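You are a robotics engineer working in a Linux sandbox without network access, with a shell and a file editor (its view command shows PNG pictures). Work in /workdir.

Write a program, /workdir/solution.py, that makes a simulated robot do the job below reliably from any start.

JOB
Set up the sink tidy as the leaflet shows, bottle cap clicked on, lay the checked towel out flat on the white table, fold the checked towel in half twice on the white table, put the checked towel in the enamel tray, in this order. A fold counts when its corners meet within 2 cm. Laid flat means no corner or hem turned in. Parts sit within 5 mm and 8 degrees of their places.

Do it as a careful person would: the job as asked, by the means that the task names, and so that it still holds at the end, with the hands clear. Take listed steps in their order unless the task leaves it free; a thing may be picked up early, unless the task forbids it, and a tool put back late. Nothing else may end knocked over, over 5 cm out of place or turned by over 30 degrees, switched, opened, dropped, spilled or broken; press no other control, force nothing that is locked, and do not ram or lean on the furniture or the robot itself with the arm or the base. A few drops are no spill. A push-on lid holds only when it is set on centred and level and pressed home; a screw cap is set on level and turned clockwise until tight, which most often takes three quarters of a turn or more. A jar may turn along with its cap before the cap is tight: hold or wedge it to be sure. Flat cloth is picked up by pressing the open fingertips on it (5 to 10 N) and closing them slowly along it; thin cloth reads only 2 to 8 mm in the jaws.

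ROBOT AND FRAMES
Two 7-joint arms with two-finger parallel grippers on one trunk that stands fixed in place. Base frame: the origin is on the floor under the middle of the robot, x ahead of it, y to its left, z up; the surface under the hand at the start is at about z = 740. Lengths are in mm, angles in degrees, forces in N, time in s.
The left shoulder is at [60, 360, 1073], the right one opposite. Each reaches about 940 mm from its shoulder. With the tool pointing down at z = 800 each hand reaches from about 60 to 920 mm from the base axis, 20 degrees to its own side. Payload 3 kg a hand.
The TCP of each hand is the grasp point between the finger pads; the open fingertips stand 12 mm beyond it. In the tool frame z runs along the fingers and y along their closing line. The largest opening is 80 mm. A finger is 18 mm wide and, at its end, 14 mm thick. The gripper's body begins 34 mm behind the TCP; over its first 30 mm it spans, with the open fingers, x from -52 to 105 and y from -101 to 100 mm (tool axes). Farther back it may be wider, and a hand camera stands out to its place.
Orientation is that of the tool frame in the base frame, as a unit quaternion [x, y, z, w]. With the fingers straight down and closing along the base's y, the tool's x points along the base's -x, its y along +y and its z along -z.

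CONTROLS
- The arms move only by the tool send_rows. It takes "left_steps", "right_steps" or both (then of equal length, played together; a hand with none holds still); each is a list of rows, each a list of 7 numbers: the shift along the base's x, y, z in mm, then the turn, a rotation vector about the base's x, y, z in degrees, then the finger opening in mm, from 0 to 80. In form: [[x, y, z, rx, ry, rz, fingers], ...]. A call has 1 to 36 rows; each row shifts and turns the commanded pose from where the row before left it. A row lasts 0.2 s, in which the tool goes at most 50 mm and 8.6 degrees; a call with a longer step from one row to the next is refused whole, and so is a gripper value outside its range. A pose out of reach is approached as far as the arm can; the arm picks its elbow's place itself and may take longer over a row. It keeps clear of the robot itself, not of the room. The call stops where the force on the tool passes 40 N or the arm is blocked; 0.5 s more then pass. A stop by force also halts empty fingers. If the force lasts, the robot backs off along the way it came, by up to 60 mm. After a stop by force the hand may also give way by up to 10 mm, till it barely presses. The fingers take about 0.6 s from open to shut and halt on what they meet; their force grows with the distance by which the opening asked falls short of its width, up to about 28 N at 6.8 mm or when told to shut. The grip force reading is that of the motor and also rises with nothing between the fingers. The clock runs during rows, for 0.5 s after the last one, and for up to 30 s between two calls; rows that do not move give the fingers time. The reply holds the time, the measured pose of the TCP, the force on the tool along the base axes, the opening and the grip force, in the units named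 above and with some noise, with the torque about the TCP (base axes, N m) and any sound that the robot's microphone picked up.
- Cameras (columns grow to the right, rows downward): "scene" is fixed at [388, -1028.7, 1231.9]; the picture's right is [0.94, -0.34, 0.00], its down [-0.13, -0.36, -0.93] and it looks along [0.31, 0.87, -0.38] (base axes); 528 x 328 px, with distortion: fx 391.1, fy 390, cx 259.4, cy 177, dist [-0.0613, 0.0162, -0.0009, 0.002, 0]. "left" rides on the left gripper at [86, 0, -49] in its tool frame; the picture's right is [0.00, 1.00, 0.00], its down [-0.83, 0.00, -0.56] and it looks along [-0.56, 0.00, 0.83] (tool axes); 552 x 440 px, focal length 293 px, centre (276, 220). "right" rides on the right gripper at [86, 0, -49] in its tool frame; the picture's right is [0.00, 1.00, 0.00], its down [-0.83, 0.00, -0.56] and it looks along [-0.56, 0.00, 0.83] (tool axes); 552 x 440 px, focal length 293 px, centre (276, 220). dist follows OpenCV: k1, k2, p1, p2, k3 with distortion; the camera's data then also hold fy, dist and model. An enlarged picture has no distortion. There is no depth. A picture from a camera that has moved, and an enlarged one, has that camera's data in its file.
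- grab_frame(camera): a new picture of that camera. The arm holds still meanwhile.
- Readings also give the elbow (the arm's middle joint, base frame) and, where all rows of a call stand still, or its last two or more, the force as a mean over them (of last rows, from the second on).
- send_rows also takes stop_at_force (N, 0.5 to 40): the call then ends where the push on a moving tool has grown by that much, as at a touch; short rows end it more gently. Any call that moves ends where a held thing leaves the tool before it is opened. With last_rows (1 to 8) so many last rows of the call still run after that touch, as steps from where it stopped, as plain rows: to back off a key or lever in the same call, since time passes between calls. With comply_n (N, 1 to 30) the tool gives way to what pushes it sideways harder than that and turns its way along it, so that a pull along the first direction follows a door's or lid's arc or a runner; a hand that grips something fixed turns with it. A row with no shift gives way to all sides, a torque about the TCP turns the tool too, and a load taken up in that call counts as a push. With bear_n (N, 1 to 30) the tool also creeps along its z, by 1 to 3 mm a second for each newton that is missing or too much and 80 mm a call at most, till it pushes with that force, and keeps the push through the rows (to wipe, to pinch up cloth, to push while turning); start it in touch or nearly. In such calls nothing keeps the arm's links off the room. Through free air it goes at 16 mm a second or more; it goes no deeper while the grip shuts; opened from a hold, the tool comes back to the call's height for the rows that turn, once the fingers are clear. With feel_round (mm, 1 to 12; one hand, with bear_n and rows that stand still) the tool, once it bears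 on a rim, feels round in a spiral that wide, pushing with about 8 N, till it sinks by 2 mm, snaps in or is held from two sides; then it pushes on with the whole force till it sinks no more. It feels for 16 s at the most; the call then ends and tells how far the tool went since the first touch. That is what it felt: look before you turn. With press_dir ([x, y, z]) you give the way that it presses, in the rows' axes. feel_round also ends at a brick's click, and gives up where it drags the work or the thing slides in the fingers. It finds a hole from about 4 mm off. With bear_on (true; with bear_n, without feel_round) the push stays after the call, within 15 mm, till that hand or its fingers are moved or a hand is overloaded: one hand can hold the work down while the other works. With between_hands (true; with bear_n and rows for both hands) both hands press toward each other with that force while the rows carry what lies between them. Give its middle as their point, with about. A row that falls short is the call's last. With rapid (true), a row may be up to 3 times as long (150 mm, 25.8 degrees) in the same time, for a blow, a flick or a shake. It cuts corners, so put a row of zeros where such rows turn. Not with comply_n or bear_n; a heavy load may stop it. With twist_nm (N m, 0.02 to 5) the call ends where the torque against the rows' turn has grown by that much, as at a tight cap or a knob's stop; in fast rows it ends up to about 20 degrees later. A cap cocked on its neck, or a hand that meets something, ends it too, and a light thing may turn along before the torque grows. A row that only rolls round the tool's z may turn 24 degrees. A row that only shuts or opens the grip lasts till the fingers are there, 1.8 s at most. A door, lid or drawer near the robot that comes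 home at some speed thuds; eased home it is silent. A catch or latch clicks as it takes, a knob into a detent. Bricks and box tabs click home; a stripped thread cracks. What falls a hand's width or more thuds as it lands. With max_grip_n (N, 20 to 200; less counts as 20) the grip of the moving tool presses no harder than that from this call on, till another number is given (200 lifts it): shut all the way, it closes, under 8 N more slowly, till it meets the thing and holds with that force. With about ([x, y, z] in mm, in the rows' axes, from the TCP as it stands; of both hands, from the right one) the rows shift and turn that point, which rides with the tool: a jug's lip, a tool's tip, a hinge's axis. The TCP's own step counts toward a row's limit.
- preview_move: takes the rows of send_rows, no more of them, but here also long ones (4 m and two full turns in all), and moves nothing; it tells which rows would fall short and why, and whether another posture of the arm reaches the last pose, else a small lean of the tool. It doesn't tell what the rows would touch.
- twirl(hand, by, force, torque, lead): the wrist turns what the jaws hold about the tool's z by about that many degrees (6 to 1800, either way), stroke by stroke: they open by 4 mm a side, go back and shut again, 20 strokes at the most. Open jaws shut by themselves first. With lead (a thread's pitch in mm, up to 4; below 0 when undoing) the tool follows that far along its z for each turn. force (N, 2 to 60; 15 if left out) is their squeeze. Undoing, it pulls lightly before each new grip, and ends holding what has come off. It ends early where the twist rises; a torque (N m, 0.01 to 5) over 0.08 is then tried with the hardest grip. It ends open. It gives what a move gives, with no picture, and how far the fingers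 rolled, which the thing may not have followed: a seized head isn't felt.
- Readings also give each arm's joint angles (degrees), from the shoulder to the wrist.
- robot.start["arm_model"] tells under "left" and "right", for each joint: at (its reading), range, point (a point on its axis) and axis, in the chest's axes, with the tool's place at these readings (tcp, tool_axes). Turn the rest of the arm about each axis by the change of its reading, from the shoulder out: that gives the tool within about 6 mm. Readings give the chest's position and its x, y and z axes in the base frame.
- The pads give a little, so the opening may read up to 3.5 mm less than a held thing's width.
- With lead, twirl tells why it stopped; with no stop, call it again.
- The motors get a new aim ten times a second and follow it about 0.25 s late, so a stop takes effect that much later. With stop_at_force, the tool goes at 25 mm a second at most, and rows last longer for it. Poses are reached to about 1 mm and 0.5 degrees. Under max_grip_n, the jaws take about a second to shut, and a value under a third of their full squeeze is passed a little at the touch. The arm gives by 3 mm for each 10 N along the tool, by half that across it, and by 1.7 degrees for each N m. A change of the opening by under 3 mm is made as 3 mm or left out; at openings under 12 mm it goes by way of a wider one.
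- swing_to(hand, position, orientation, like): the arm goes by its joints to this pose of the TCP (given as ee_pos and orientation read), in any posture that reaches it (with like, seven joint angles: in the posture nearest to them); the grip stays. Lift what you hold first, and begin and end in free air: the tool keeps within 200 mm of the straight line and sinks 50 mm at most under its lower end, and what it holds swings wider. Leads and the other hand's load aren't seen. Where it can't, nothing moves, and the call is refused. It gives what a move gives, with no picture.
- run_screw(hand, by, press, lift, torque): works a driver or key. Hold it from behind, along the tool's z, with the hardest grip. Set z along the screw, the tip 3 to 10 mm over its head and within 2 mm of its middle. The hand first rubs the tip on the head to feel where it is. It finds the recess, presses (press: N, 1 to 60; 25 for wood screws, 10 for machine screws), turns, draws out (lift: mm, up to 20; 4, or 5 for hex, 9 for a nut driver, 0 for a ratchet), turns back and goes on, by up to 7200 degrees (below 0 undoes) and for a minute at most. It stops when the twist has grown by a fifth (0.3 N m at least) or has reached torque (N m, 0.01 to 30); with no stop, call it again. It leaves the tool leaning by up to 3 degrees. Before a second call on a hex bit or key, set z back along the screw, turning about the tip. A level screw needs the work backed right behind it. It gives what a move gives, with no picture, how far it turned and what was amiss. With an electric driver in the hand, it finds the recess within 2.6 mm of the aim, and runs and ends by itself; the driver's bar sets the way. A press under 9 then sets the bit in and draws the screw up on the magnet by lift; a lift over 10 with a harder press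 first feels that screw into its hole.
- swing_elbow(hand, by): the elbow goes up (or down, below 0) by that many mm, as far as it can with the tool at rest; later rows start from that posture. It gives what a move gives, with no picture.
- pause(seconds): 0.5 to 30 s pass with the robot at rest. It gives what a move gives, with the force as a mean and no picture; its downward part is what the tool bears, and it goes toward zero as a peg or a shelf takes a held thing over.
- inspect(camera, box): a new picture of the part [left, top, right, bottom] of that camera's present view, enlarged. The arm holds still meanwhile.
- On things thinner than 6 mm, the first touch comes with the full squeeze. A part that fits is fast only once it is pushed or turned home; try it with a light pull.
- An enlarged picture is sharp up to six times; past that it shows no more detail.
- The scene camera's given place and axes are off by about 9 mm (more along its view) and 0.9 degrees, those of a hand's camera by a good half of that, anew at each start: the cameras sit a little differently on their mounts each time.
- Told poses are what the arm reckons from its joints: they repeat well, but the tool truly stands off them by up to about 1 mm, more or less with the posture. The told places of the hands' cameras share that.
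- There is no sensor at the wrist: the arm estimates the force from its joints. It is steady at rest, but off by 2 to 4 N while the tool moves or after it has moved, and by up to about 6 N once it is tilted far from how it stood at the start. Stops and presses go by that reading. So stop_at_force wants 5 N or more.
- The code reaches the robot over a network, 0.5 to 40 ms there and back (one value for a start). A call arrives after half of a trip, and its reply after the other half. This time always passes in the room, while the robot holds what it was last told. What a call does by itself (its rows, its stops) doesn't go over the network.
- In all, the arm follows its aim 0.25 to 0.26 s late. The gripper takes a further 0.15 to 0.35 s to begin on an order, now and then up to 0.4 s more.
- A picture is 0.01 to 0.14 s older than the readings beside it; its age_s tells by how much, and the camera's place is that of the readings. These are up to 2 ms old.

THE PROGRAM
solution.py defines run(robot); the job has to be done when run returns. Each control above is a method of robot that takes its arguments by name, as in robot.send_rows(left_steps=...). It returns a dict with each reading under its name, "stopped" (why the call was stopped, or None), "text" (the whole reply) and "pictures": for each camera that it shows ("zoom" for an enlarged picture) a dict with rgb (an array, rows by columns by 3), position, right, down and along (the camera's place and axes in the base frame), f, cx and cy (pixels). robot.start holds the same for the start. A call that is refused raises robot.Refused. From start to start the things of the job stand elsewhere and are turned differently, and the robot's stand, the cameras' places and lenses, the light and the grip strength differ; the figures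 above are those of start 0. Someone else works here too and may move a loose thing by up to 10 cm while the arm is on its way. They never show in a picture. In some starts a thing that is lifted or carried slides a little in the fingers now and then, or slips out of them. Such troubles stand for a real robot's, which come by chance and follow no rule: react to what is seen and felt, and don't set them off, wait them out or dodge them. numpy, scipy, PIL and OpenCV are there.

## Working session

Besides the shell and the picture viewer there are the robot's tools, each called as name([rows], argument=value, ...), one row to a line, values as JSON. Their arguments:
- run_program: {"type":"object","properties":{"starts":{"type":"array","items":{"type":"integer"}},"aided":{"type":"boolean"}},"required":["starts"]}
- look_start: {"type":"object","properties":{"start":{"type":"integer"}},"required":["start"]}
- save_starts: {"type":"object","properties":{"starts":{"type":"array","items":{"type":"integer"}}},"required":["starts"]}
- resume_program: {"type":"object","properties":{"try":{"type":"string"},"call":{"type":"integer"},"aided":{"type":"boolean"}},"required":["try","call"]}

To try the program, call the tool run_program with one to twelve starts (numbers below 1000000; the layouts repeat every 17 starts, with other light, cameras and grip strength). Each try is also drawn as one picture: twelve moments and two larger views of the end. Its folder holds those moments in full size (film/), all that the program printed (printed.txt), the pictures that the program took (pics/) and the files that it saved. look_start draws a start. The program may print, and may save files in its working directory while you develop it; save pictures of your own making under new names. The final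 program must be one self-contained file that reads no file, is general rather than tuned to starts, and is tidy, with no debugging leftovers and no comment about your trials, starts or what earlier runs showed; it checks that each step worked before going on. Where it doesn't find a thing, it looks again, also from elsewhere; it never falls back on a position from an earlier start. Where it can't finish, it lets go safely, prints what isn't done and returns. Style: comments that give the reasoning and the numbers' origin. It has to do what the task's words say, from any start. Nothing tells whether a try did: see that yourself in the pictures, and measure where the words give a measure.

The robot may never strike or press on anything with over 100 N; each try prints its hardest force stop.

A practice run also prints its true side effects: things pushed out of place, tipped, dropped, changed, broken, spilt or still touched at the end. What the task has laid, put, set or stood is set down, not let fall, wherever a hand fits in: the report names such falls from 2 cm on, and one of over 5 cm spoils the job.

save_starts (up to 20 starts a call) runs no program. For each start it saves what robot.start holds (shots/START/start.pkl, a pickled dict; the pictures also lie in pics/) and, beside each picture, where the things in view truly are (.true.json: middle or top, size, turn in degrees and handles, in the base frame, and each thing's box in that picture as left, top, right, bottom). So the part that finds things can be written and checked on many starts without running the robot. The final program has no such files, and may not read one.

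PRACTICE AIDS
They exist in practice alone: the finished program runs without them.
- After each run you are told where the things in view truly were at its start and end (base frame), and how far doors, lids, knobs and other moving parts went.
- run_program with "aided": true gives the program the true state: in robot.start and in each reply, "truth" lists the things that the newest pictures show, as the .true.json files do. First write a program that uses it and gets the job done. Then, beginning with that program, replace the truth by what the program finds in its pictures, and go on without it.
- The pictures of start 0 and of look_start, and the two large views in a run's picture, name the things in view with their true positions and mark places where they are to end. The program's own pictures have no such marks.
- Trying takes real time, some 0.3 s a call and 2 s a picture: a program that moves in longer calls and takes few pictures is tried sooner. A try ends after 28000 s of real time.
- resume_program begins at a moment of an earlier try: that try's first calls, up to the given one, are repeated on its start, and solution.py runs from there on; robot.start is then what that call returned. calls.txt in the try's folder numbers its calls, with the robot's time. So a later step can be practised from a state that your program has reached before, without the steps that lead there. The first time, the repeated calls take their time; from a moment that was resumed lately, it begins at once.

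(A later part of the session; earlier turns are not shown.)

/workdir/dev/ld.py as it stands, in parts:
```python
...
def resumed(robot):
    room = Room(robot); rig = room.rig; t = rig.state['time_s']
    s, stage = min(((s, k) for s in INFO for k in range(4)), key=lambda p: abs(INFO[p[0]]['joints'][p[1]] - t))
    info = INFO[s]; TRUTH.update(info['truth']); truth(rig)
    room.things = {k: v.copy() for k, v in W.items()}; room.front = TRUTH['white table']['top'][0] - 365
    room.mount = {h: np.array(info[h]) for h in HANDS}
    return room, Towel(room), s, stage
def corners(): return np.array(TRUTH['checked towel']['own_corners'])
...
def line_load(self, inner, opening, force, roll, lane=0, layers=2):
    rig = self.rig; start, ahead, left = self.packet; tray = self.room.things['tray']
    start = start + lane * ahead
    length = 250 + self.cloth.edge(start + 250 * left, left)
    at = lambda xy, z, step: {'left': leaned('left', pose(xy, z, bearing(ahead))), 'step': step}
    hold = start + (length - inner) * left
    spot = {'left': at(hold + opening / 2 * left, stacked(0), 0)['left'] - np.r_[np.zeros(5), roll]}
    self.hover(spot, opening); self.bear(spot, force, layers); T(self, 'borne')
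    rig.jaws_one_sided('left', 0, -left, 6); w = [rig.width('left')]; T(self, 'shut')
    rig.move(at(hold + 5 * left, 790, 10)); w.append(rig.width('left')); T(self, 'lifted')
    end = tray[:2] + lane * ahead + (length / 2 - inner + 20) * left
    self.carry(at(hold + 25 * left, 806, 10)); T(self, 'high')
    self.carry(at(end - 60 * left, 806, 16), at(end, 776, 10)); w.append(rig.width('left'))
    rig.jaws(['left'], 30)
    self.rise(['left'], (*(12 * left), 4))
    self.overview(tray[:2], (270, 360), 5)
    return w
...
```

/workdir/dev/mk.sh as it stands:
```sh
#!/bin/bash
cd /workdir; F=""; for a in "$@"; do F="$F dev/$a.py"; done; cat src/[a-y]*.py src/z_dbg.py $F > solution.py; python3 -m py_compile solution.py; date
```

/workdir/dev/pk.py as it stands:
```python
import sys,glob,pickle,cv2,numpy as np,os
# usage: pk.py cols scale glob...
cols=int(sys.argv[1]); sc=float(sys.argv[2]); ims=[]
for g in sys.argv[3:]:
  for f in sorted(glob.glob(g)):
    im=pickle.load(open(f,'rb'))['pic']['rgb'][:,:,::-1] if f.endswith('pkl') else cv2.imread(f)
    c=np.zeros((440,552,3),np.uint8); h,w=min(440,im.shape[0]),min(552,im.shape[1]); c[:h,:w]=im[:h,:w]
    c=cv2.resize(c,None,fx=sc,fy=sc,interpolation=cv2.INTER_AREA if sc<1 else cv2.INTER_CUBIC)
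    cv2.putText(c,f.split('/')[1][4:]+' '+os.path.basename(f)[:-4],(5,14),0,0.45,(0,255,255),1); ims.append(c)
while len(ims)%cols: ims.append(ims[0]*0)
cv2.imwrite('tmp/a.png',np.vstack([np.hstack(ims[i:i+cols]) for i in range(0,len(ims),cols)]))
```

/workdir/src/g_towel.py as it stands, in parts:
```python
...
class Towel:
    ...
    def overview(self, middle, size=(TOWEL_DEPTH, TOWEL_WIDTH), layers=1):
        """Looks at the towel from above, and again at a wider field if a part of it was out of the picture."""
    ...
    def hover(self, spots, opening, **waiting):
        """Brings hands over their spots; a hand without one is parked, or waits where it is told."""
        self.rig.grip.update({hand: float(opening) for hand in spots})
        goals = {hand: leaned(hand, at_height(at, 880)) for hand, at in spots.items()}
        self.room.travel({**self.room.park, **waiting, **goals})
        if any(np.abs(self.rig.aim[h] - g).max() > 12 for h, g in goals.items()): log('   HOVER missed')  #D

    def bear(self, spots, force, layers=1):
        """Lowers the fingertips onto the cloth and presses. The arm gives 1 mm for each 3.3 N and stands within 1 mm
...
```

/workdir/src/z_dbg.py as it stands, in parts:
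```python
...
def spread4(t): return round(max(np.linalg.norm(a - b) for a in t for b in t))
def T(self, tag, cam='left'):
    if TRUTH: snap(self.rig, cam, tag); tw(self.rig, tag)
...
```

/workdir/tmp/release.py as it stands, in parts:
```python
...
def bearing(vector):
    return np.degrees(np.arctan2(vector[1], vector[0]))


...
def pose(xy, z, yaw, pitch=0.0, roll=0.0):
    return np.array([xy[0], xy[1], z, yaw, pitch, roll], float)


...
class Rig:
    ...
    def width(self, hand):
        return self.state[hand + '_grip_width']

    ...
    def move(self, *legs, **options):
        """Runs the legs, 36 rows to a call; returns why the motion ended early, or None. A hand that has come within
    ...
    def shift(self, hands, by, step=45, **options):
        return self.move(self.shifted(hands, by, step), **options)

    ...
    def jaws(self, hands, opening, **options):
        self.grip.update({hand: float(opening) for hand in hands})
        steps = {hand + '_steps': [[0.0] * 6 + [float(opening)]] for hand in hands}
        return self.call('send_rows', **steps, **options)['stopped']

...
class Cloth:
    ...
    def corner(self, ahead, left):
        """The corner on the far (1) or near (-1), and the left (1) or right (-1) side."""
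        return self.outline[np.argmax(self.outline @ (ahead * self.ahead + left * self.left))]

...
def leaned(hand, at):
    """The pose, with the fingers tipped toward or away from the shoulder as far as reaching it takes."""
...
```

View /workdir/tmp/a.png

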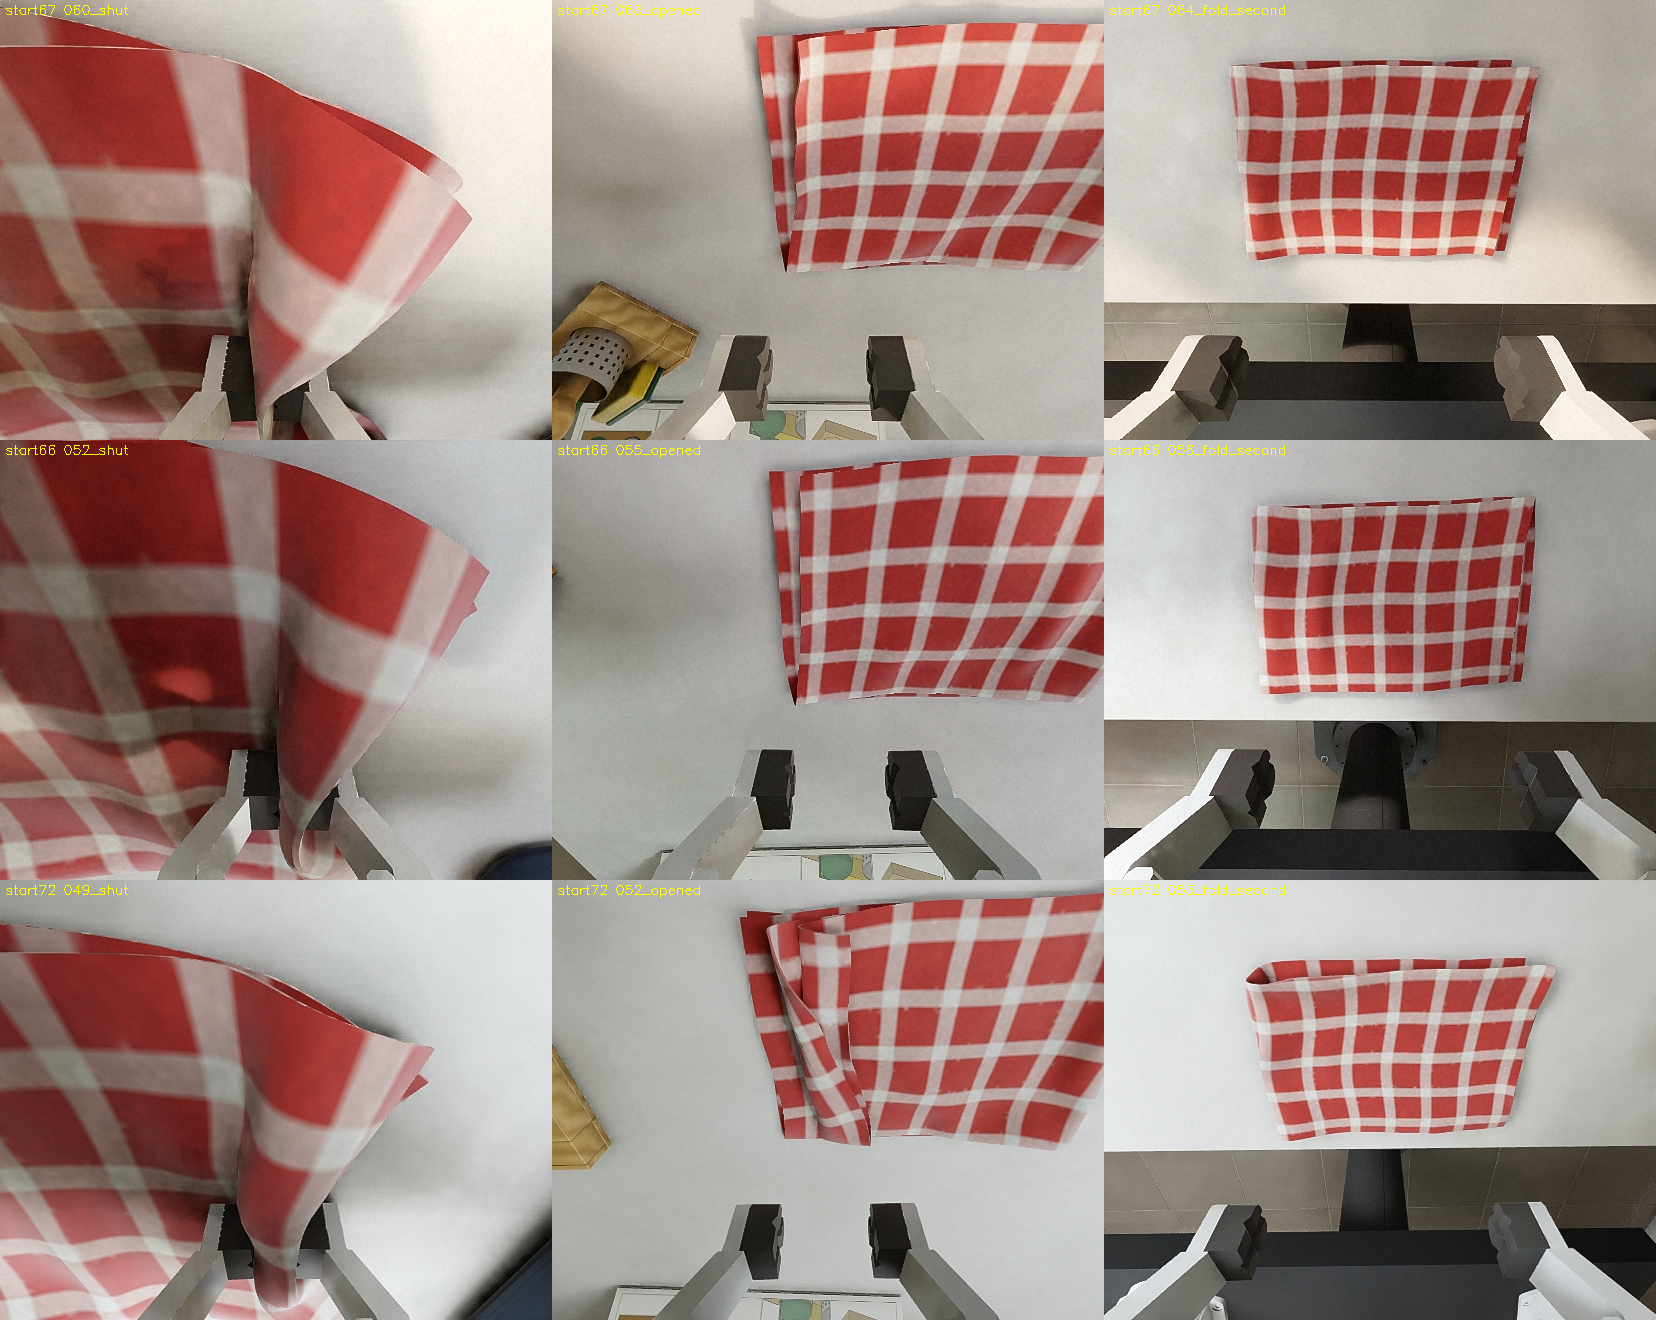

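```bash
cd /workdir && cat > dev/tp.py <<'EOF'
def tug(self, inset, lane, opening, force, way, up, floor=3):
    """cross pinch of the top layer near its corner, drawn toward the open end"""
    rig = self.rig; cl = self.cloth; ahead, left = cl.ahead, cl.left
    c = corners(); b = c - c[1]
    xy = c[2, :2] + lane * ahead + inset * left
    at = lambda xy, z, step: {'left': leaned('left', pose(xy, z, bearing(left) - 180)), 'step': step}
    spot = {'left': at(xy, 760, 0)['left']}
    self.hover(spot, opening); self.bear(spot, force, 4 + floor); z = rig.aim['left'][2]; T(self, 'borne')
    rig.jaws(['left'], 0, max_grip_n=20); w = [rig.width('left')]; T(self, 'shut')
    rig.move(at(xy, z + up, 4)); w.append(rig.width('left'))
    rig.move(at(xy - way * left, z + up, 4)); w.append(rig.width('left')); T(self, 'pulled')
    rig.jaws(['left'], opening, max_grip_n=200)
    rig.shift(['left'], (0, 0, 130), 30); T(self, 'opened')
    c = corners(); a = c - c[1]
    print('tug', w, z, 'before', spread4(b), b[[0, 2, 3]].astype(int).tolist(), 'after', spread4(a), a[[0, 2, 3]].astype(int).tolist())
def run(robot):
    room, towel, s, stage = resumed(robot); rig = room.rig
    T(towel, 'before'); c = corners()
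    towel.overview(c[1, :2] + [88, 128], (230, 320), 4); cl = towel.cloth
    towel.packet = (cl.corner(-1, -1) + 84 * cl.ahead, cl.ahead, cl.left)
    c = corners(); b = c - c[1]
    w = line_load(towel, 16, 30, 8, 2)
    c = corners(); a = c - c[1]
    print(s, w, 'before', spread4(b), 'after', spread4(a), 'shift', (a - b)[[0, 2, 3]].astype(int).tolist())
    for v in TUGS:
        tug(towel, *v)
TUGS = [(14, 45, 36, 5, 22, 8), (14, 45, 36, 5, 12, 8)]
EOF
sed -i "s/inner + 20) \* left/inner + 10) * left/; s/; T(self, 'borne')$//; s/; T(self, 'high')//" dev/ld.py; dev/mk.sh info055 ld tp; grep -n "resume" -r runs/059*/calls.txt | head -2; ls runs | tail -5
```

```text
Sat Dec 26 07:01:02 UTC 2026
055_start76
056_start75
057_start75
058_start75
059_start75
```

resume_program(try="055_start75", call=231, aided=true)

```text
start 75: the program ran to its end; ended at 537 s after 52 calls; force stops 0; side effects: none; picture: runs/060_start75/film.png
truly, at the start (base frame, mm): sink tidy middle [502.0, -379.0, 756.0], turned -31.0 degrees; dish sponge middle [674.0, -426.0, 769.0], turned 11.0 degrees; brush cup middle [532.0, -203.0, 773.0], turned -119.0 degrees; pot brush middle [433.0, -514.0, 790.0], turned 130.0 degrees; soap bottle middle [699.0, -209.0, 797.0], turned -104.0 degrees; bottle cap middle [743.0, -335.0, 753.0], turned -171.0 degrees; checked towel middle [579.0, 33.0, 753.0], its own corners [[400.0, -35.0, 741.0], [715.0, -116.0, 741.0], [758.0, 95.0, 746.0], [443.0, 183.0, 741.0]], 39% lying open; white table top [725.0, 20.0, 740.0], turned 90.0 degrees; towel tray top [568.0, 336.0, 744.0], turned -77.0 degrees; enamel tray middle [568.0, 336.0, 754.0], turned -77.0 degrees
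truly, at the end (base frame, mm): sink tidy middle [502.0, -379.0, 756.0], turned -31.0 degrees; dish sponge middle [521.0, -347.0, 775.0], turned -31.0 degrees; brush cup middle [461.0, -372.0, 779.0], turned -140.0 degrees; pot brush middle [460.0, -371.0, 800.0], turned 149.0 degrees; soap bottle middle [527.0, -413.0, 803.0], turned -33.0 degrees; bottle cap middle [527.0, -413.0, 860.0], turned 172.0 degrees; checked towel middle [480.0, -20.0, 743.0], its own corners [[398.0, -144.0, 742.0], [396.0, -141.0, 741.0], [403.0, -140.0, 748.0], [397.0, -143.0, 747.0]], 26% lying open; white table top [725.0, 20.0, 740.0], turned 90.0 degrees; towel tray top [496.0, 321.0, 744.0], turned 0.0 degrees
75 [0.0, 0.0, 0.0] before 8 after 7 shift [[0, 0, 0], [-1, 1, 0], [0, 0, 0]]
tug [0.0, 0.0, 0.0] 757.1848484848485 before 7 [[3, -3, 1], [4, 2, 6], [1, -2, 5]] after 7 [[3, -3, 1], [4, 2, 6], [1, -2, 5]]
tug [0.0, 0.0, 0.0] 756.0848484848485 before 7 [[3, -3, 1], [4, 2, 6], [1, -2, 5]] after 10 [[2, -3, 1], [7, 1, 7], [1, -2, 6]]
```

```bash
cd /workdir && cut -c1-200 runs/060_start75/log.txt; python3 dev/pk.py 4 0.75 'runs/060_start75/*.pkl'
```

```text
  [453] towel before [[401, -144, 742], [398, -141, 741], [403, -140, 747], [399, -143, 746]] 760.0 0.27 sides [4, 8, 5, 5] spread 8 w 23.8 80.1
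  [462] towel run [[401, -144, 742], [398, -141, 741], [403, -140, 747], [399, -143, 746]] 760.0 0.27 sides [4, 8, 5, 5] spread 8 w 80.1 80.1
   cloth 42481 24 True [181. 253.] 0 [[401, -143], [567, -142], [568, 96], [390, 104]]
   bear 8 [[3.7], [7.0]] [751.9]
   STOP one-sided stopped in row 5 (left hand): the held thing left the tool; the commanded pose is now the 
  [477] towel shut [[401, -144, 742], [398, -141, 741], [402, -139, 747], [399, -143, 746]] 761.0 0.26 sides [4, 7, 5, 5] spread 7 w 0.0 80.1
  [478] towel lifted [[401, -144, 742], [398, -141, 741], [402, -139, 747], [399, -143, 746]] 759.0 0.26 sides [4, 7, 5, 5] spread 7 w 0.0 80.1
  [496] towel line_load [[401, -144, 742], [398, -141, 741], [402, -139, 747], [399, -143, 746]] 759.0 0.26 sides [4, 7, 5, 5] spread 7 w 80.1 80.1
   cloth 19139 9 False [180. 137.] 3 [[398, -35], [572, 18], [570, 100], [393, 95]]
  [501] towel line_load [[401, -144, 742], [398, -141, 741], [402, -139, 747], [399, -143, 746]] 759.0 0.26 sides [4, 7, 5, 5] spread 7 w 80.1 80.1
   cloth 41174 24 True [179. 248.] 0 [[401, -142], [565, -142], [559, 99], [395, 102]]
   bear 5 [[1.5], [3.5], [5.2]] [757.2]
  [510] towel borne [[401, -144, 743], [398, -141, 741], [402, -139, 745], [399, -144, 744]] 759.0 0.26 sides [5, 6, 6, 2] spread 6 w 36.4 80.1
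  [516] towel shut [[406, -145, 745], [403, -142, 741], [408, -140, 749], [404, -144, 748]] 760.0 0.26 sides [6, 10, 6, 4] spread 10 w 0.0 80.1
  [519] towel pulled [[400, -144, 742], [397, -141, 741], [401, -139, 747], [398, -143, 746]] 760.0 0.26 sides [4, 7, 5, 5] spread 7 w 0.0 80.1
  [522] towel opened [[400, -144, 742], [397, -141, 741], [401, -139, 747], [398, -143, 746]] 760.0 0.26 sides [4, 7, 5, 5] spread 7 w 36.1 80.1
   bear 5 [[0.1], [1.0], [2.6], [2.6]] [756.1]
  [530] towel borne [[400, -144, 742], [397, -141, 741], [401, -139, 745], [398, -143, 744]] 760.0 0.26 sides [4, 6, 5, 3] spread 6 w 35.8 80.1
  [532] towel shut [[405, -144, 744], [402, -141, 741], [413, -137, 757], [403, -144, 748]] 760.0 0.26 sides [5, 20, 15, 4] spread 20 w 0.0 80.1
  [534] towel pulled [[398, -144, 742], [396, -141, 741], [403, -140, 748], [397, -143, 747]] 760.0 0.26 sides [4, 10, 7, 5] spread 10 w 0.0 80.1
  [537] towel opened [[398, -144, 742], [396, -141, 741], [403, -140, 748], [397, -143, 747]] 760.0 0.26 sides [4, 10, 7, 5] spread 10 w 36.1 80.1
```

View /workdir/tmp/a.png

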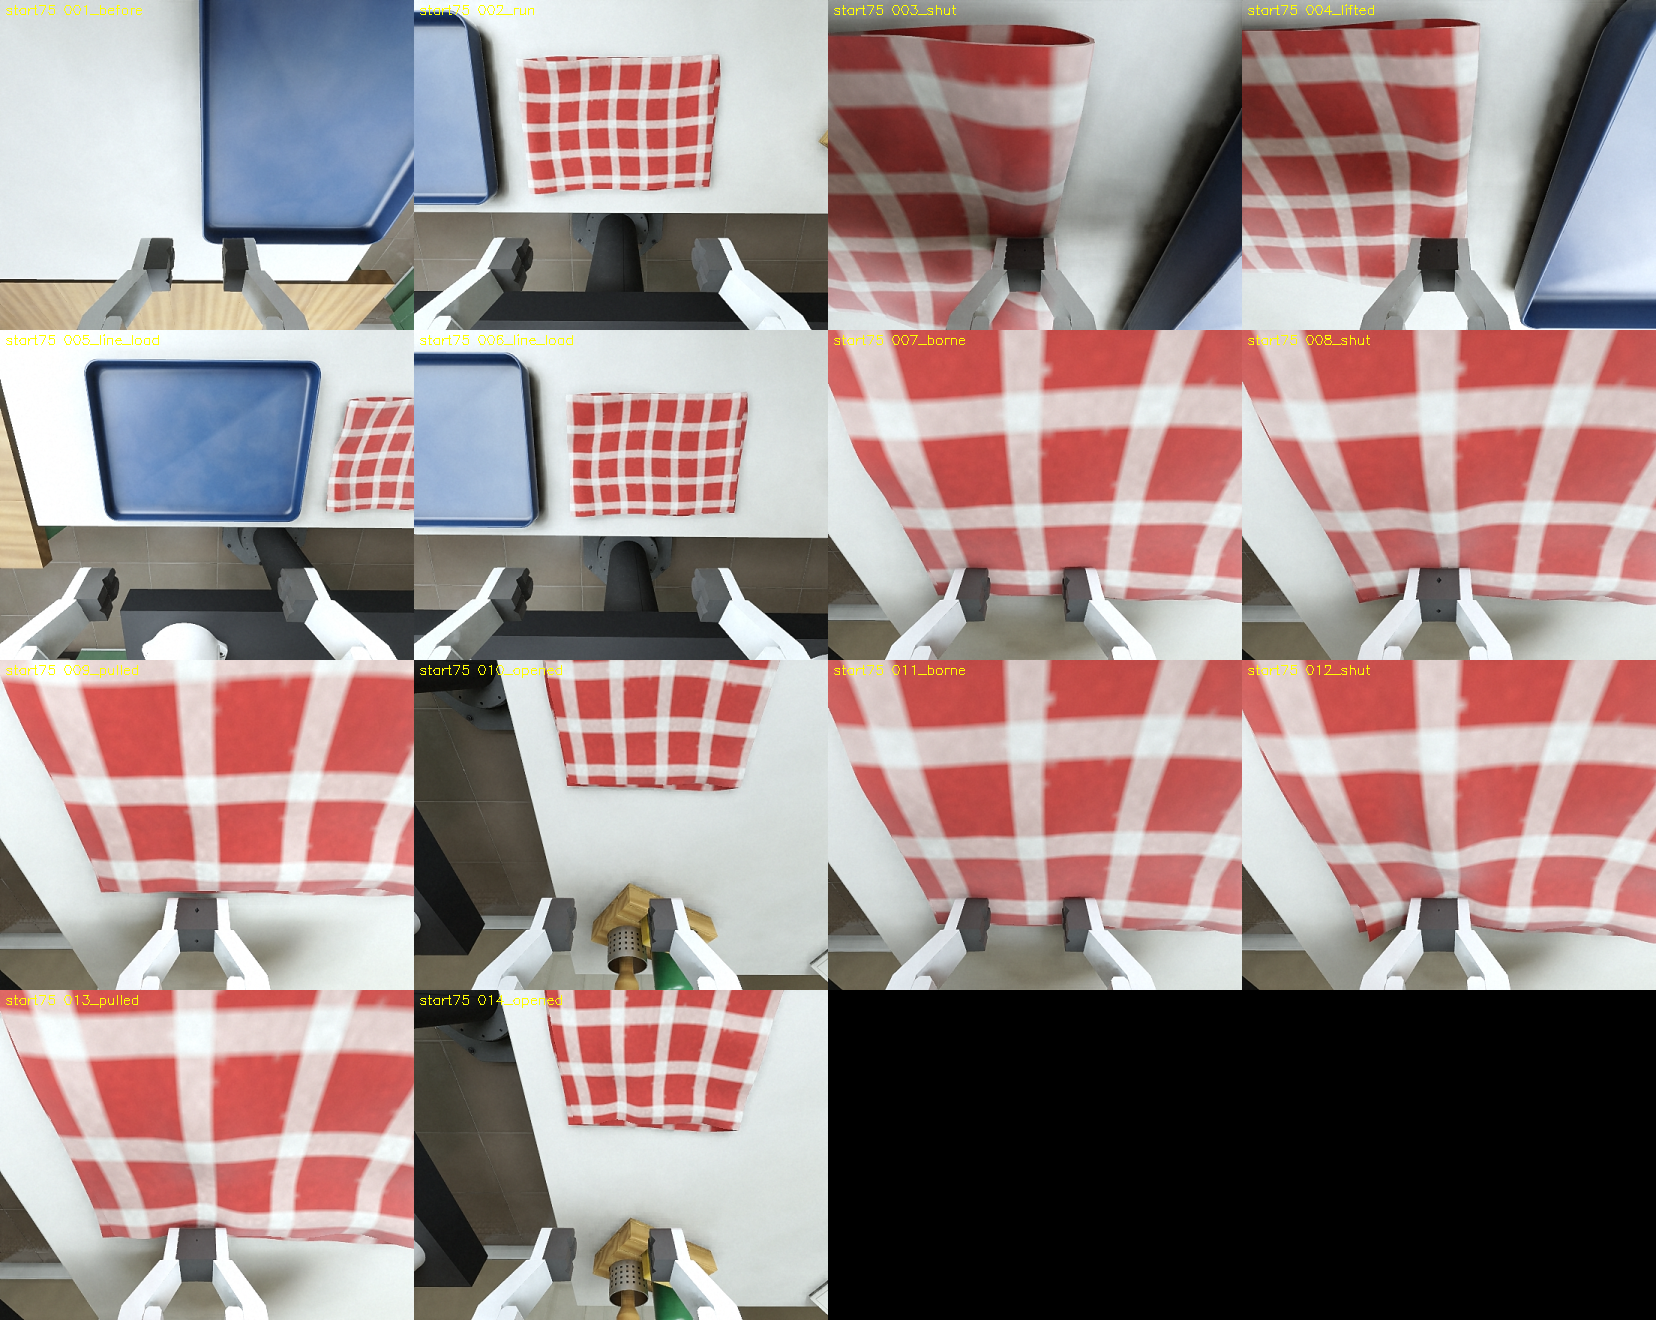

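```bash
cd /workdir && for d in runs/05[6-9]*; do cat $d/printed.txt; done; for d in $(ls -d runs/0[34]*); do if grep -q "load\|tube" $d/log.txt 2>/dev/null; then echo "== $d $(head -c 300 $d/printed.txt | tr '\n' ' ')"; fi; done | cut -c1-330 | head -40
```

```text
75 (7, 40, 9) [2.0, 1.7, 1.7] before 8 after 28 shift [[1, -1, 0], [-4, 23, -1], [5, 2, 2]]
75 (9, 24, 10, 7) [8.1, 2.0, 2.2] before 8 after 17 shift [[0, -2, 0], [-4, 10, -1], [1, -3, 1]]
75 [0.0, 0.0, 0.0] before 8 after 8 shift [[0, 0, 0], [0, 1, 0], [0, 0, 0]]
wipe 50 60 -1.0 25 z 762.0 [[0, 0, 0], [0, 0, 0], [0, 0, 0], [0, 0, 0]] 8
wipe 50 60 1.5 8 z 757.8 [[0, 0, 0], [0, 0, 0], [0, 0, 0], [0, 0, 0]] 8
wipe 40 60 6 8 z 756.5 [[0, -7, 0], [0, -7, 0], [0, -7, 0], [1, -7, 0]] 8
75 (34, 44, 2, 16, 12, 7) [6.2, 3.4, 3.4] before 8 after 17 shift [[-1, 2, 1], [2, 13, 0], [4, 6, 2]]
== runs/030_start12 pass 0.98 z759 a176 n140 [509, 348, 494, 344] 94; drag 0.99 z747 a179 n140 [511, 353, 510, 351];  FOLD1 [-2  8] [3 7] 0.52 z756 a90 n72 hang2 [[10, 6], [-28, 21], [10, -12], [9, -14]] FOLD2 -3 52 [[8, 2], [-32, -16], [12, 6], [13, 10]] 0.27 z776 a46 n36 regrip (35, 56, -1, 8) 3.9 hang3 [[30, -13], [
== runs/030_start7 pass 0.98 z751 a175 n140 [512, 348, 500, 346] 95; drag 1.0 z745 a178 n140 [509, 353, 512, 351];  FOLD1 [-2  9] [3 9] 0.52 z756 a89 n71 hang2 [[-13, 14], [-7, 6], [11, -12], [10, -10]] FOLD2 -3 53 [[-39, 8], [13, -2], [12, -8], [13, 1]] 0.25 z777 a43 n33 regrip (60, 76, 0, 10) 5.1 hang3 [[-5, 32], [6
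== runs/032_start1 A near 80 3.2 pass 0.94 z761 a167 n132 [512, 342, 496, 309]; near 129 0.9 z747 a153 n125 [512, 312, 509, 311]; far 1.0 z745 a179 n140 [512, 354, 516, 353];  FOLD1 [-2  5] [3 7] 0.53 z757 a90 n72 hang2 [[5, 15], [1, 8], [-8, -12], [1, -10]] FOLD2 80 (0, 0) 29 [[5, 12], [-3, 4], [-5, -15], [2, 0]] 0.2
== runs/032_start12 A pass 0.96 z774 a173 n138 [510, 348, 498, 321]; near 117 0.91 z749 a157 n126 [512, 307, 509, 329]; far 1.0 z744 a180 n140 [511, 355, 516, 353];  FOLD1 [-3  6] [3 8] 0.52 z756 a90 n70 hang2 [[15, 10], [-4, 2], [-4, -4], [-7, -8]] FOLD2 60 (0, 0) 24 [[14, 4], [-6, -9], [-5, -3], [-2, 8]] 0.26 z772 a4
== runs/032_start15 C near 60 2.4 pass 0.84 z772 a148 n113 [515, 296, 453, 271]; near 143 0.92 z756 a155 n119 [514, 341, 480, 298]; far 1.0 z755 a179 n138 [513, 354, 485, 343]; near 94 0.93 z755 a159 n124 [513, 344, 482, 301]; far 1.0 z755 a179 n138 [514, 355, 486, 342]; pass 1.0 z755 a162 n126 [517, 349, 477, 338]; ne
== runs/032_start7 C pass 0.97 z756 a160 n126 [518, 353, 484, 352]; near 156 0.91 z747 a154 n124 [514, 311, 508, 329]; far 1.0 z744 a179 n140 [513, 354, 516, 352];  FOLD1 [-2  5] [3 6] 0.52 z757 a90 n71 hang2 [[28, 11], [12, 1], [-26, -7], [-13, -6]] FOLD2 80 (0, 0) 61 [[26, 12], [16, 7], [-27, -18], [-15, -1]] 0.28 z
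== runs/034_start12 flat 1.0 z749 a177 [511, 351, 509, 347] [31. -3.]; hang1 [1. 2. 0. 1.]  FOLD1 (-5.5, 5.5) 50 [-4 10] [1 5] 0.51 z757 w 3.0 3.9 hang2 [ 16  -6 -14   2] [ 0. 19. 26. 19.] FOLD2 20 80 0 56 [[14, -18], [-6, 4], [-10, 33], [2, -20]] 0.26 z773 a43 regrip 2 (55, 76, -1, 9) [4.2, 7.8] 60 carried 54 LOADED 5
== runs/043_start7 shut [[3, -5, 3], [0, 0, 1], [8, 482, 1], [7, 470, 3]] [421. -88.] 8.4 79.9 placed [[3, -5, 3], [0, 0, 1], [50, 124, 7], [37, 136, 6]] [421. -88.] 7.8 79.9 carried [[3, -5, 3], [0, 0, 1], [42, 125, 8], [24, 129, 7]] [421. -88.] 50.5 79.9 tube [[3, -5, 3], [0, 0, 1], [35, 120, 6], [18, 120, 7]] [420.
== runs/045_start0 flat [355, 518, 353, 511] 746.0; F1 [-3  5] [2 7]; fold2 275 [[3, -5], [82, 258], [7, -3]]; GAVE UP the towel left the fingers 
== runs/045_start1 flat [356, 514, 353, 513] 744.0; flat [356, 514, 353, 513] 744.0; F1 [-4  6] [3 7]; fold2 310 [[4, -6], [139, 273], [19, -9]]; GAVE UP the towel left the fingers 
== runs/045_start10 flat [353, 514, 353, 513] 746.0; flat [353, 514, 353, 513] 746.0; flat [353, 514, 353, 513] 746.0; flat [354, 514, 353, 512] 746.0; flat [354, 514, 353, 512] 746.0; flat [354, 514, 353, 512] 746.0; GAVE UP the towel could not be pinched up 
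== runs/045_start11 flat [354, 516, 354, 513] 745.0; F1 [-4  4] [3 5]; fold2 277 [[4, -5], [91, 258], [16, 1]]; GAVE UP the towel left the fingers 
== runs/045_start13 flat [332, 510, 352, 514] 755.0; flat [333, 508, 351, 512] 755.0; flat [335, 506, 351, 514] 756.0; F1 [12 31] [4 6]; fold2 259 [[-15, -36], [66, 210], [-13, -29]]; GAVE UP the towel left the fingers 
== runs/045_start15 flat [353, 515, 353, 512] 745.0; F1 [-2  5] [3 7]; fold2 75 [[2, -5], [36, -19], [63, -36]]; GAVE UP the towel left the fingers 
== runs/045_start16 flat [353, 499, 308, 517] 766.0; flat [353, 512, 327, 518] 767.0; flat [355, 517, 351, 514] 745.0; F1 [-4  5] [4 6]; fold2 293 [[3, -5], [118, 264], [52, 38]]; GAVE UP the towel left the fingers 
== runs/045_start2 flat [354, 515, 353, 514] 746.0; F1 [-2  6] [3 6]; fold2 31 [[2, -6], [8, -19], [11, -29]]; GAVE UP the towel left the fingers 
== runs/045_start3 flat [354, 515, 353, 514] 745.0; F1 [-2  6] [4 6]; fold2 280 [[3, -6], [91, 259], [16, -9]]; GAVE UP the towel left the fingers 
== runs/045_start6 flat [355, 516, 353, 512] 745.0; F1 [-3  4] [3 6]; fold2 266 [[3, -4], [55, 257], [15, -3]]; GAVE UP the towel left the fingers 
== runs/045_start8 flat [354, 383, 348, 516] 771.0; flat [354, 383, 348, 516] 771.0; flat [354, 383, 348, 516] 771.0; flat [352, 507, 352, 513] 747.0; F1 [-4  3] [4 7]; fold2 286 [[5, -4], [98, 266], [39, -10]]; GAVE UP the towel left the fingers 
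== runs/045_start9 flat [355, 516, 353, 512] 745.0; F1 [-2  6] [2 8]; fold2 299 [[2, -5], [119, 270], [9, 51]]; GAVE UP the towel left the fingers 
== runs/046_start0 flat [354, 516, 352, 512] 746.0; True F1 [-3  5] [5 5];  A105 [8.4, 3.4, 3.4] top [  9   2 -13] 824 back [[66, -31, 0], [50, -18, -2]]  D45 [3.0, 3.0, 3.0] top [11  7 -3] 766 back [[-58, -98, 0], [-41, -97, 0]]  FOLD A84 1 [3.0, 3.0] fold2 284 [[-5, 6], [27, 268], [37, 282]]; loaded 485 [[-5, 7], [6
== runs/046_start1 flat [354, 431, 243, 425] 777.0; False F1 [  0 -22] [-40  43];  B105 [7.0, 6.5, 6.5] top [ 52  47 -66] 894 back [[8, 11, -47], [1, 8, -3]]  E45 [3.6, 3.4, 3.4] top [  6  37 -37] 859 back [[46, -25, -1], [7, 23, -7]]  FOLD A84 2 [5.5, 5.5] fold2 260 [[-1, 24], [15, 259], [72, 120]]; GAVE UP the towel
== runs/046_start10 flat [355, 516, 354, 514] 744.0; False F1 [-4  5] [4 5];  C105 [10.2, 3.8, 3.8] top [ 23 -10 -27] 865 back [[53, 3, 0], [20, 21, -1]]  F45 [7.7, 2.9, 2.9] top [  43   46 -179] 920 back [[28, -83, 0], [2, 8, 0]]  FOLD A70 2 [8.3, 7.7] fold2 124 [[3, -5], [52, 81], [21, 117]]; loaded 119 [[6, -3], [33
== runs/046_start11 flat [339, 500, 353, 513] 746.0; False F1 [ 7 15] [2 5];  D105 [3.4, 3.4, 3.4] top [ 12 -14 -22] 850 back [[61, -20, 4], [5, 22, -1]]  A45 [3.4, 3.4, 3.4] top [ 13 -13 -12] 842 back [[-59, -56, -1], [12, -3, 0]]  FOLD B70 1 [8.7, 6.8] fold2 136 [[-10, -13], [4, 43], [13, 121]]; fold2 136 [[-10, -13]
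== runs/046_start13 flat [353, 516, 354, 511] 745.0; flat [353, 516, 354, 511] 745.0; flat [353, 516, 354, 511] 745.0; False F1 [30 -6] [ 2 -5];  E105 [7.0, 3.1, 3.1] top [ 23  -8 -13] 835 back [[46, -49, 0], [10, 6, -2]]  B45 [7.0, 6.5, 6.5] top [ 38 -30  34] 862 back [[-1, -3, 22], [1, 14, 1]]  FOLD A70 2 [6.2, 6.2] 
== runs/046_start14 flat [354, 517, 353, 513] 745.0; True F1 [-3  5] [2 6];  F105 [3.6, 3.6, 3.6] top [11  3 -7] 909 back [[75, -14, 0], [59, -9, 0]]  C45 [6.2, 3.4, 3.4] top [ 3  6 -8] 824 back [[-38, -24, 0], [-33, -3, 2]]  FOLD A70 1 [7.0, 3.4] fold2 72 [[2, -4], [21, 42], [29, 63]]; GAVE UP the towel left the finge
== runs/046_start16 flat [353, 512, 353, 514] 750.0; False F1 [-1 11] [22 14];  A105 [5.5, 3.1, 3.1] top [ 5 -9 -6] 819 back [[22, 11, 0], [41, 16, 0]]  D45 [5.5, 2.9, 2.9] top [ 19   4 -22] 843 back [[-22, -89, 0], [-10, -2, 0]]  FOLD B70 2 [7.4, 6.7] fold2 17 [[2, -10], [-14, -7], [-9, -3]]; loaded 82 [[0, 0], [-17, 
== runs/046_start4 flat [355, 517, 354, 512] 743.0; True F1 [-3  6] [4 7];  C105 [5.9, 3.5, 3.5] top [ 23  -2 -13] 880 back [[-2, -8, 0], [-4, -6, 0]]  F45 [3.5, 3.5, 3.5] top [-1 -8  4] 908 back [[2, 60, 0], [6, 66, 0]]  FOLD B84 1 [2.4, 2.4] fold2 51 [[4, -5], [-7, 36], [-15, 24]]; GAVE UP the towel left the fingers
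== runs/046_start5 flat [354, 517, 354, 514] 744.0; True F1 [-2  3] [3 6];  D105 [11.5, 3.3, 3.3] top [-12  11 -20] 853 back [[52, -81, 0], [33, -64, -1]]  A45 [5.2, 3.3, 3.3] top [  8 -27 -21] 787 back [[-38, -94, 0], [-9, -71, 0]]  FOLD A84 2 [8.1, 6.7] fold2 203 [[3, -3], [1, 122], [42, 196]]; loaded 406 [[2, -4], 
== runs/046_start7 flat [353, 517, 353, 513] 746.0; True F1 [-2  4] [2 6];  E105 [4.6, 4.3, 4.3] top [-1 -1 -9] 834 back [[25, -26, 1], [22, 36, -1]]  B45 [7.6, 3.5, 3.5] top [  0 -18 -10] 836 back [[-20, 28, -1], [-6, 2, 0]]  FOLD A84 1 [13.0, 6.5] fold2 90 [[2, -5], [-1, 47], [8, 85]]; GAVE UP the towel left the fin
== runs/046_start8 flat [356, 516, 352, 513] 745.0; False F1 [-4  6] [4 7];  F105 [7.8, 7.5, 7.5] top [  9  -5 -12] 906 back [[63, -24, 0], [4, 11, -1]]  C45 [11.0, 10.7, 10.7] top [  0  56 -81] 833 back [[-38, -107, 3], [31, -40, 0]]  FOLD B84 2 [4.6, 4.4] fold2 186 [[2, -3], [-58, 77], [17, 182]]; GAVE UP the towel 
== runs/046_start9 flat [355, 517, 352, 511] 746.0; True F1 [-2  5] [2 7];  B105 [5.9, 3.6, 3.6] top [ -9 -26 -50] 906 back [[57, -7, 0], [7, 8, -1]]  E45 [5.3, 5.0, 5.0] top [ 18 -27   0] 854 back [[1, 15, 0], [5, 33, 0]]  FOLD A70 1 [6.7, 6.2] fold2 64 [[1, 0], [-34, -44], [-47, -43]]; GAVE UP the towel left the fin
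== runs/047_start1 flat [356, 515, 353, 513] 745.0; True F1 [-3  7] [5 8];  50 -8 sw0 m1 [7.2, 6.5] opened [[10, 45, 21], [9, 22, 25]]  [[9, -12, 13], [11, -24, 8]]  [[9, -13, 11], [11, -24, 6]]  [[9, -13, 11], [11, -24, 6]] fold2 27 [[3, -6], [8, -13], [10, -24]]; loaded 17 [[2, 11], [8, 11], [11, -3]]; 
== runs/047_start12 flat [353, 516, 354, 514] 745.0; True F1 [-2  3] [2 6];  50 -8 sw0 m2 [6.8, 6.6] opened [[2, 89, 7], [-3, 72, 9]]  [[-7, -2, 11], [-9, -10, 5]]  [[-9, -2, 10], [-10, -11, 5]]  [[-9, -2, 10], [-10, -10, 5]] fold2 15 [[1, -3], [-9, -2], [-10, -10]]; loaded 12 [[3, 0], [-5, 6], [-7, -4]]; 
== runs/047_start13 flat [315, 515, 317, 512] 756.0; flat [315, 515, 317, 512] 756.0; False F1 [-34   2] [-31   5];  40 -8 sw0 m2 [10.4, 3.4] opened [[4, 66, -1], [39, 55, 22]]  [[-1, -26, 0], [34, -34, 0]]  [[-3, -26, 0], [33, -34, 0]]  [[-6, -25, 0], [31, -34, 0]] fold2 48 [[37, -3], [-6, -25], [31, -34]]; loaded 44 
== runs/047_start15 flat [355, 514, 352, 513] 745.0; True F1 [-3  5] [4 7];  50 -8 sw1 m2 [5.7, 3.2] opened [[4, -9, 7], [4, -21, 8]]  [[4, -9, 5], [4, -21, 5]]  [[4, -10, 5], [4, -22, 4]]  [[4, -9, 5], [4, -21, 4]] fold2 22 [[3, -6], [4, -9], [4, -21]]; loaded 12 [[3, 0], [6, 0], [6, -10]]; 
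== runs/047_start16 flat [354, 514, 352, 509] 749.0; True F1 [-3  6] [4 6];  40 -8 sw1 m2 [8.6, 8.4] opened [[9, -9, 16], [34, -39, 0]]  [[9, -13, 16], [32, -41, 0]]  [[8, -18, 15], [30, -42, 0]]  [[9, -17, 16], [31, -42, 0]] fold2 52 [[2, -7], [9, -17], [31, -42]]; loaded 38 [[-6, 18], [-1, -6], [3, -19]]; 
== runs/047_start2 flat [355, 515, 352, 513] 745.0; True F1 [-3  6] [4 8];  40 -8 sw0 m1 [8.6, 6.2] opened [[32, 58, 5], [14, -26, 10]]  [[13, -23, 14], [8, -27, 4]]  [[12, -23, 12], [8, -27, 4]]  [[11, -24, 4], [8, -27, 0]] fold2 28 [[3, -6], [11, -24], [8, -27]]; loaded 25 [[3, -3], [7, -17], [5, -25]]; 
== runs/047_start3 flat [354, 514, 352, 511] 745.0; True F1 [-2  6] [4 7];  50 -8 sw1 m1 [5.4, 4.1] opened [[6, -15, 4], [11, -33, 4]]  [[5, -20, 4], [11, -33, 5]]  [[6, -26, 3], [11, -34, 2]]  [[7, -26, 3], [11, -35, 2]] fold2 37 [[2, -7], [7, -26], [11, -35]]; loaded 33 [[2, -4], [10, -19], [13, -30]]; 
== runs/047_start4 flat [356, 516, 352, 511] 746.0; True F1 [-4  6] [3 7];  40 -8 sw1 m1 [8.8, 6.3] opened [[4, 64, 8], [19, 42, 11]]  [[-9, -34, 3], [-10, -39, 2]]  [[-9, -36, 2], [-10, -39, 0]]  [[-9, -36, 2], [-10, -39, 0]] fold2 40 [[3, -6], [-9, -36], [-10, -39]]; loaded 34 [[1, 0], [-4, -30], [-6, -33]]; 
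```

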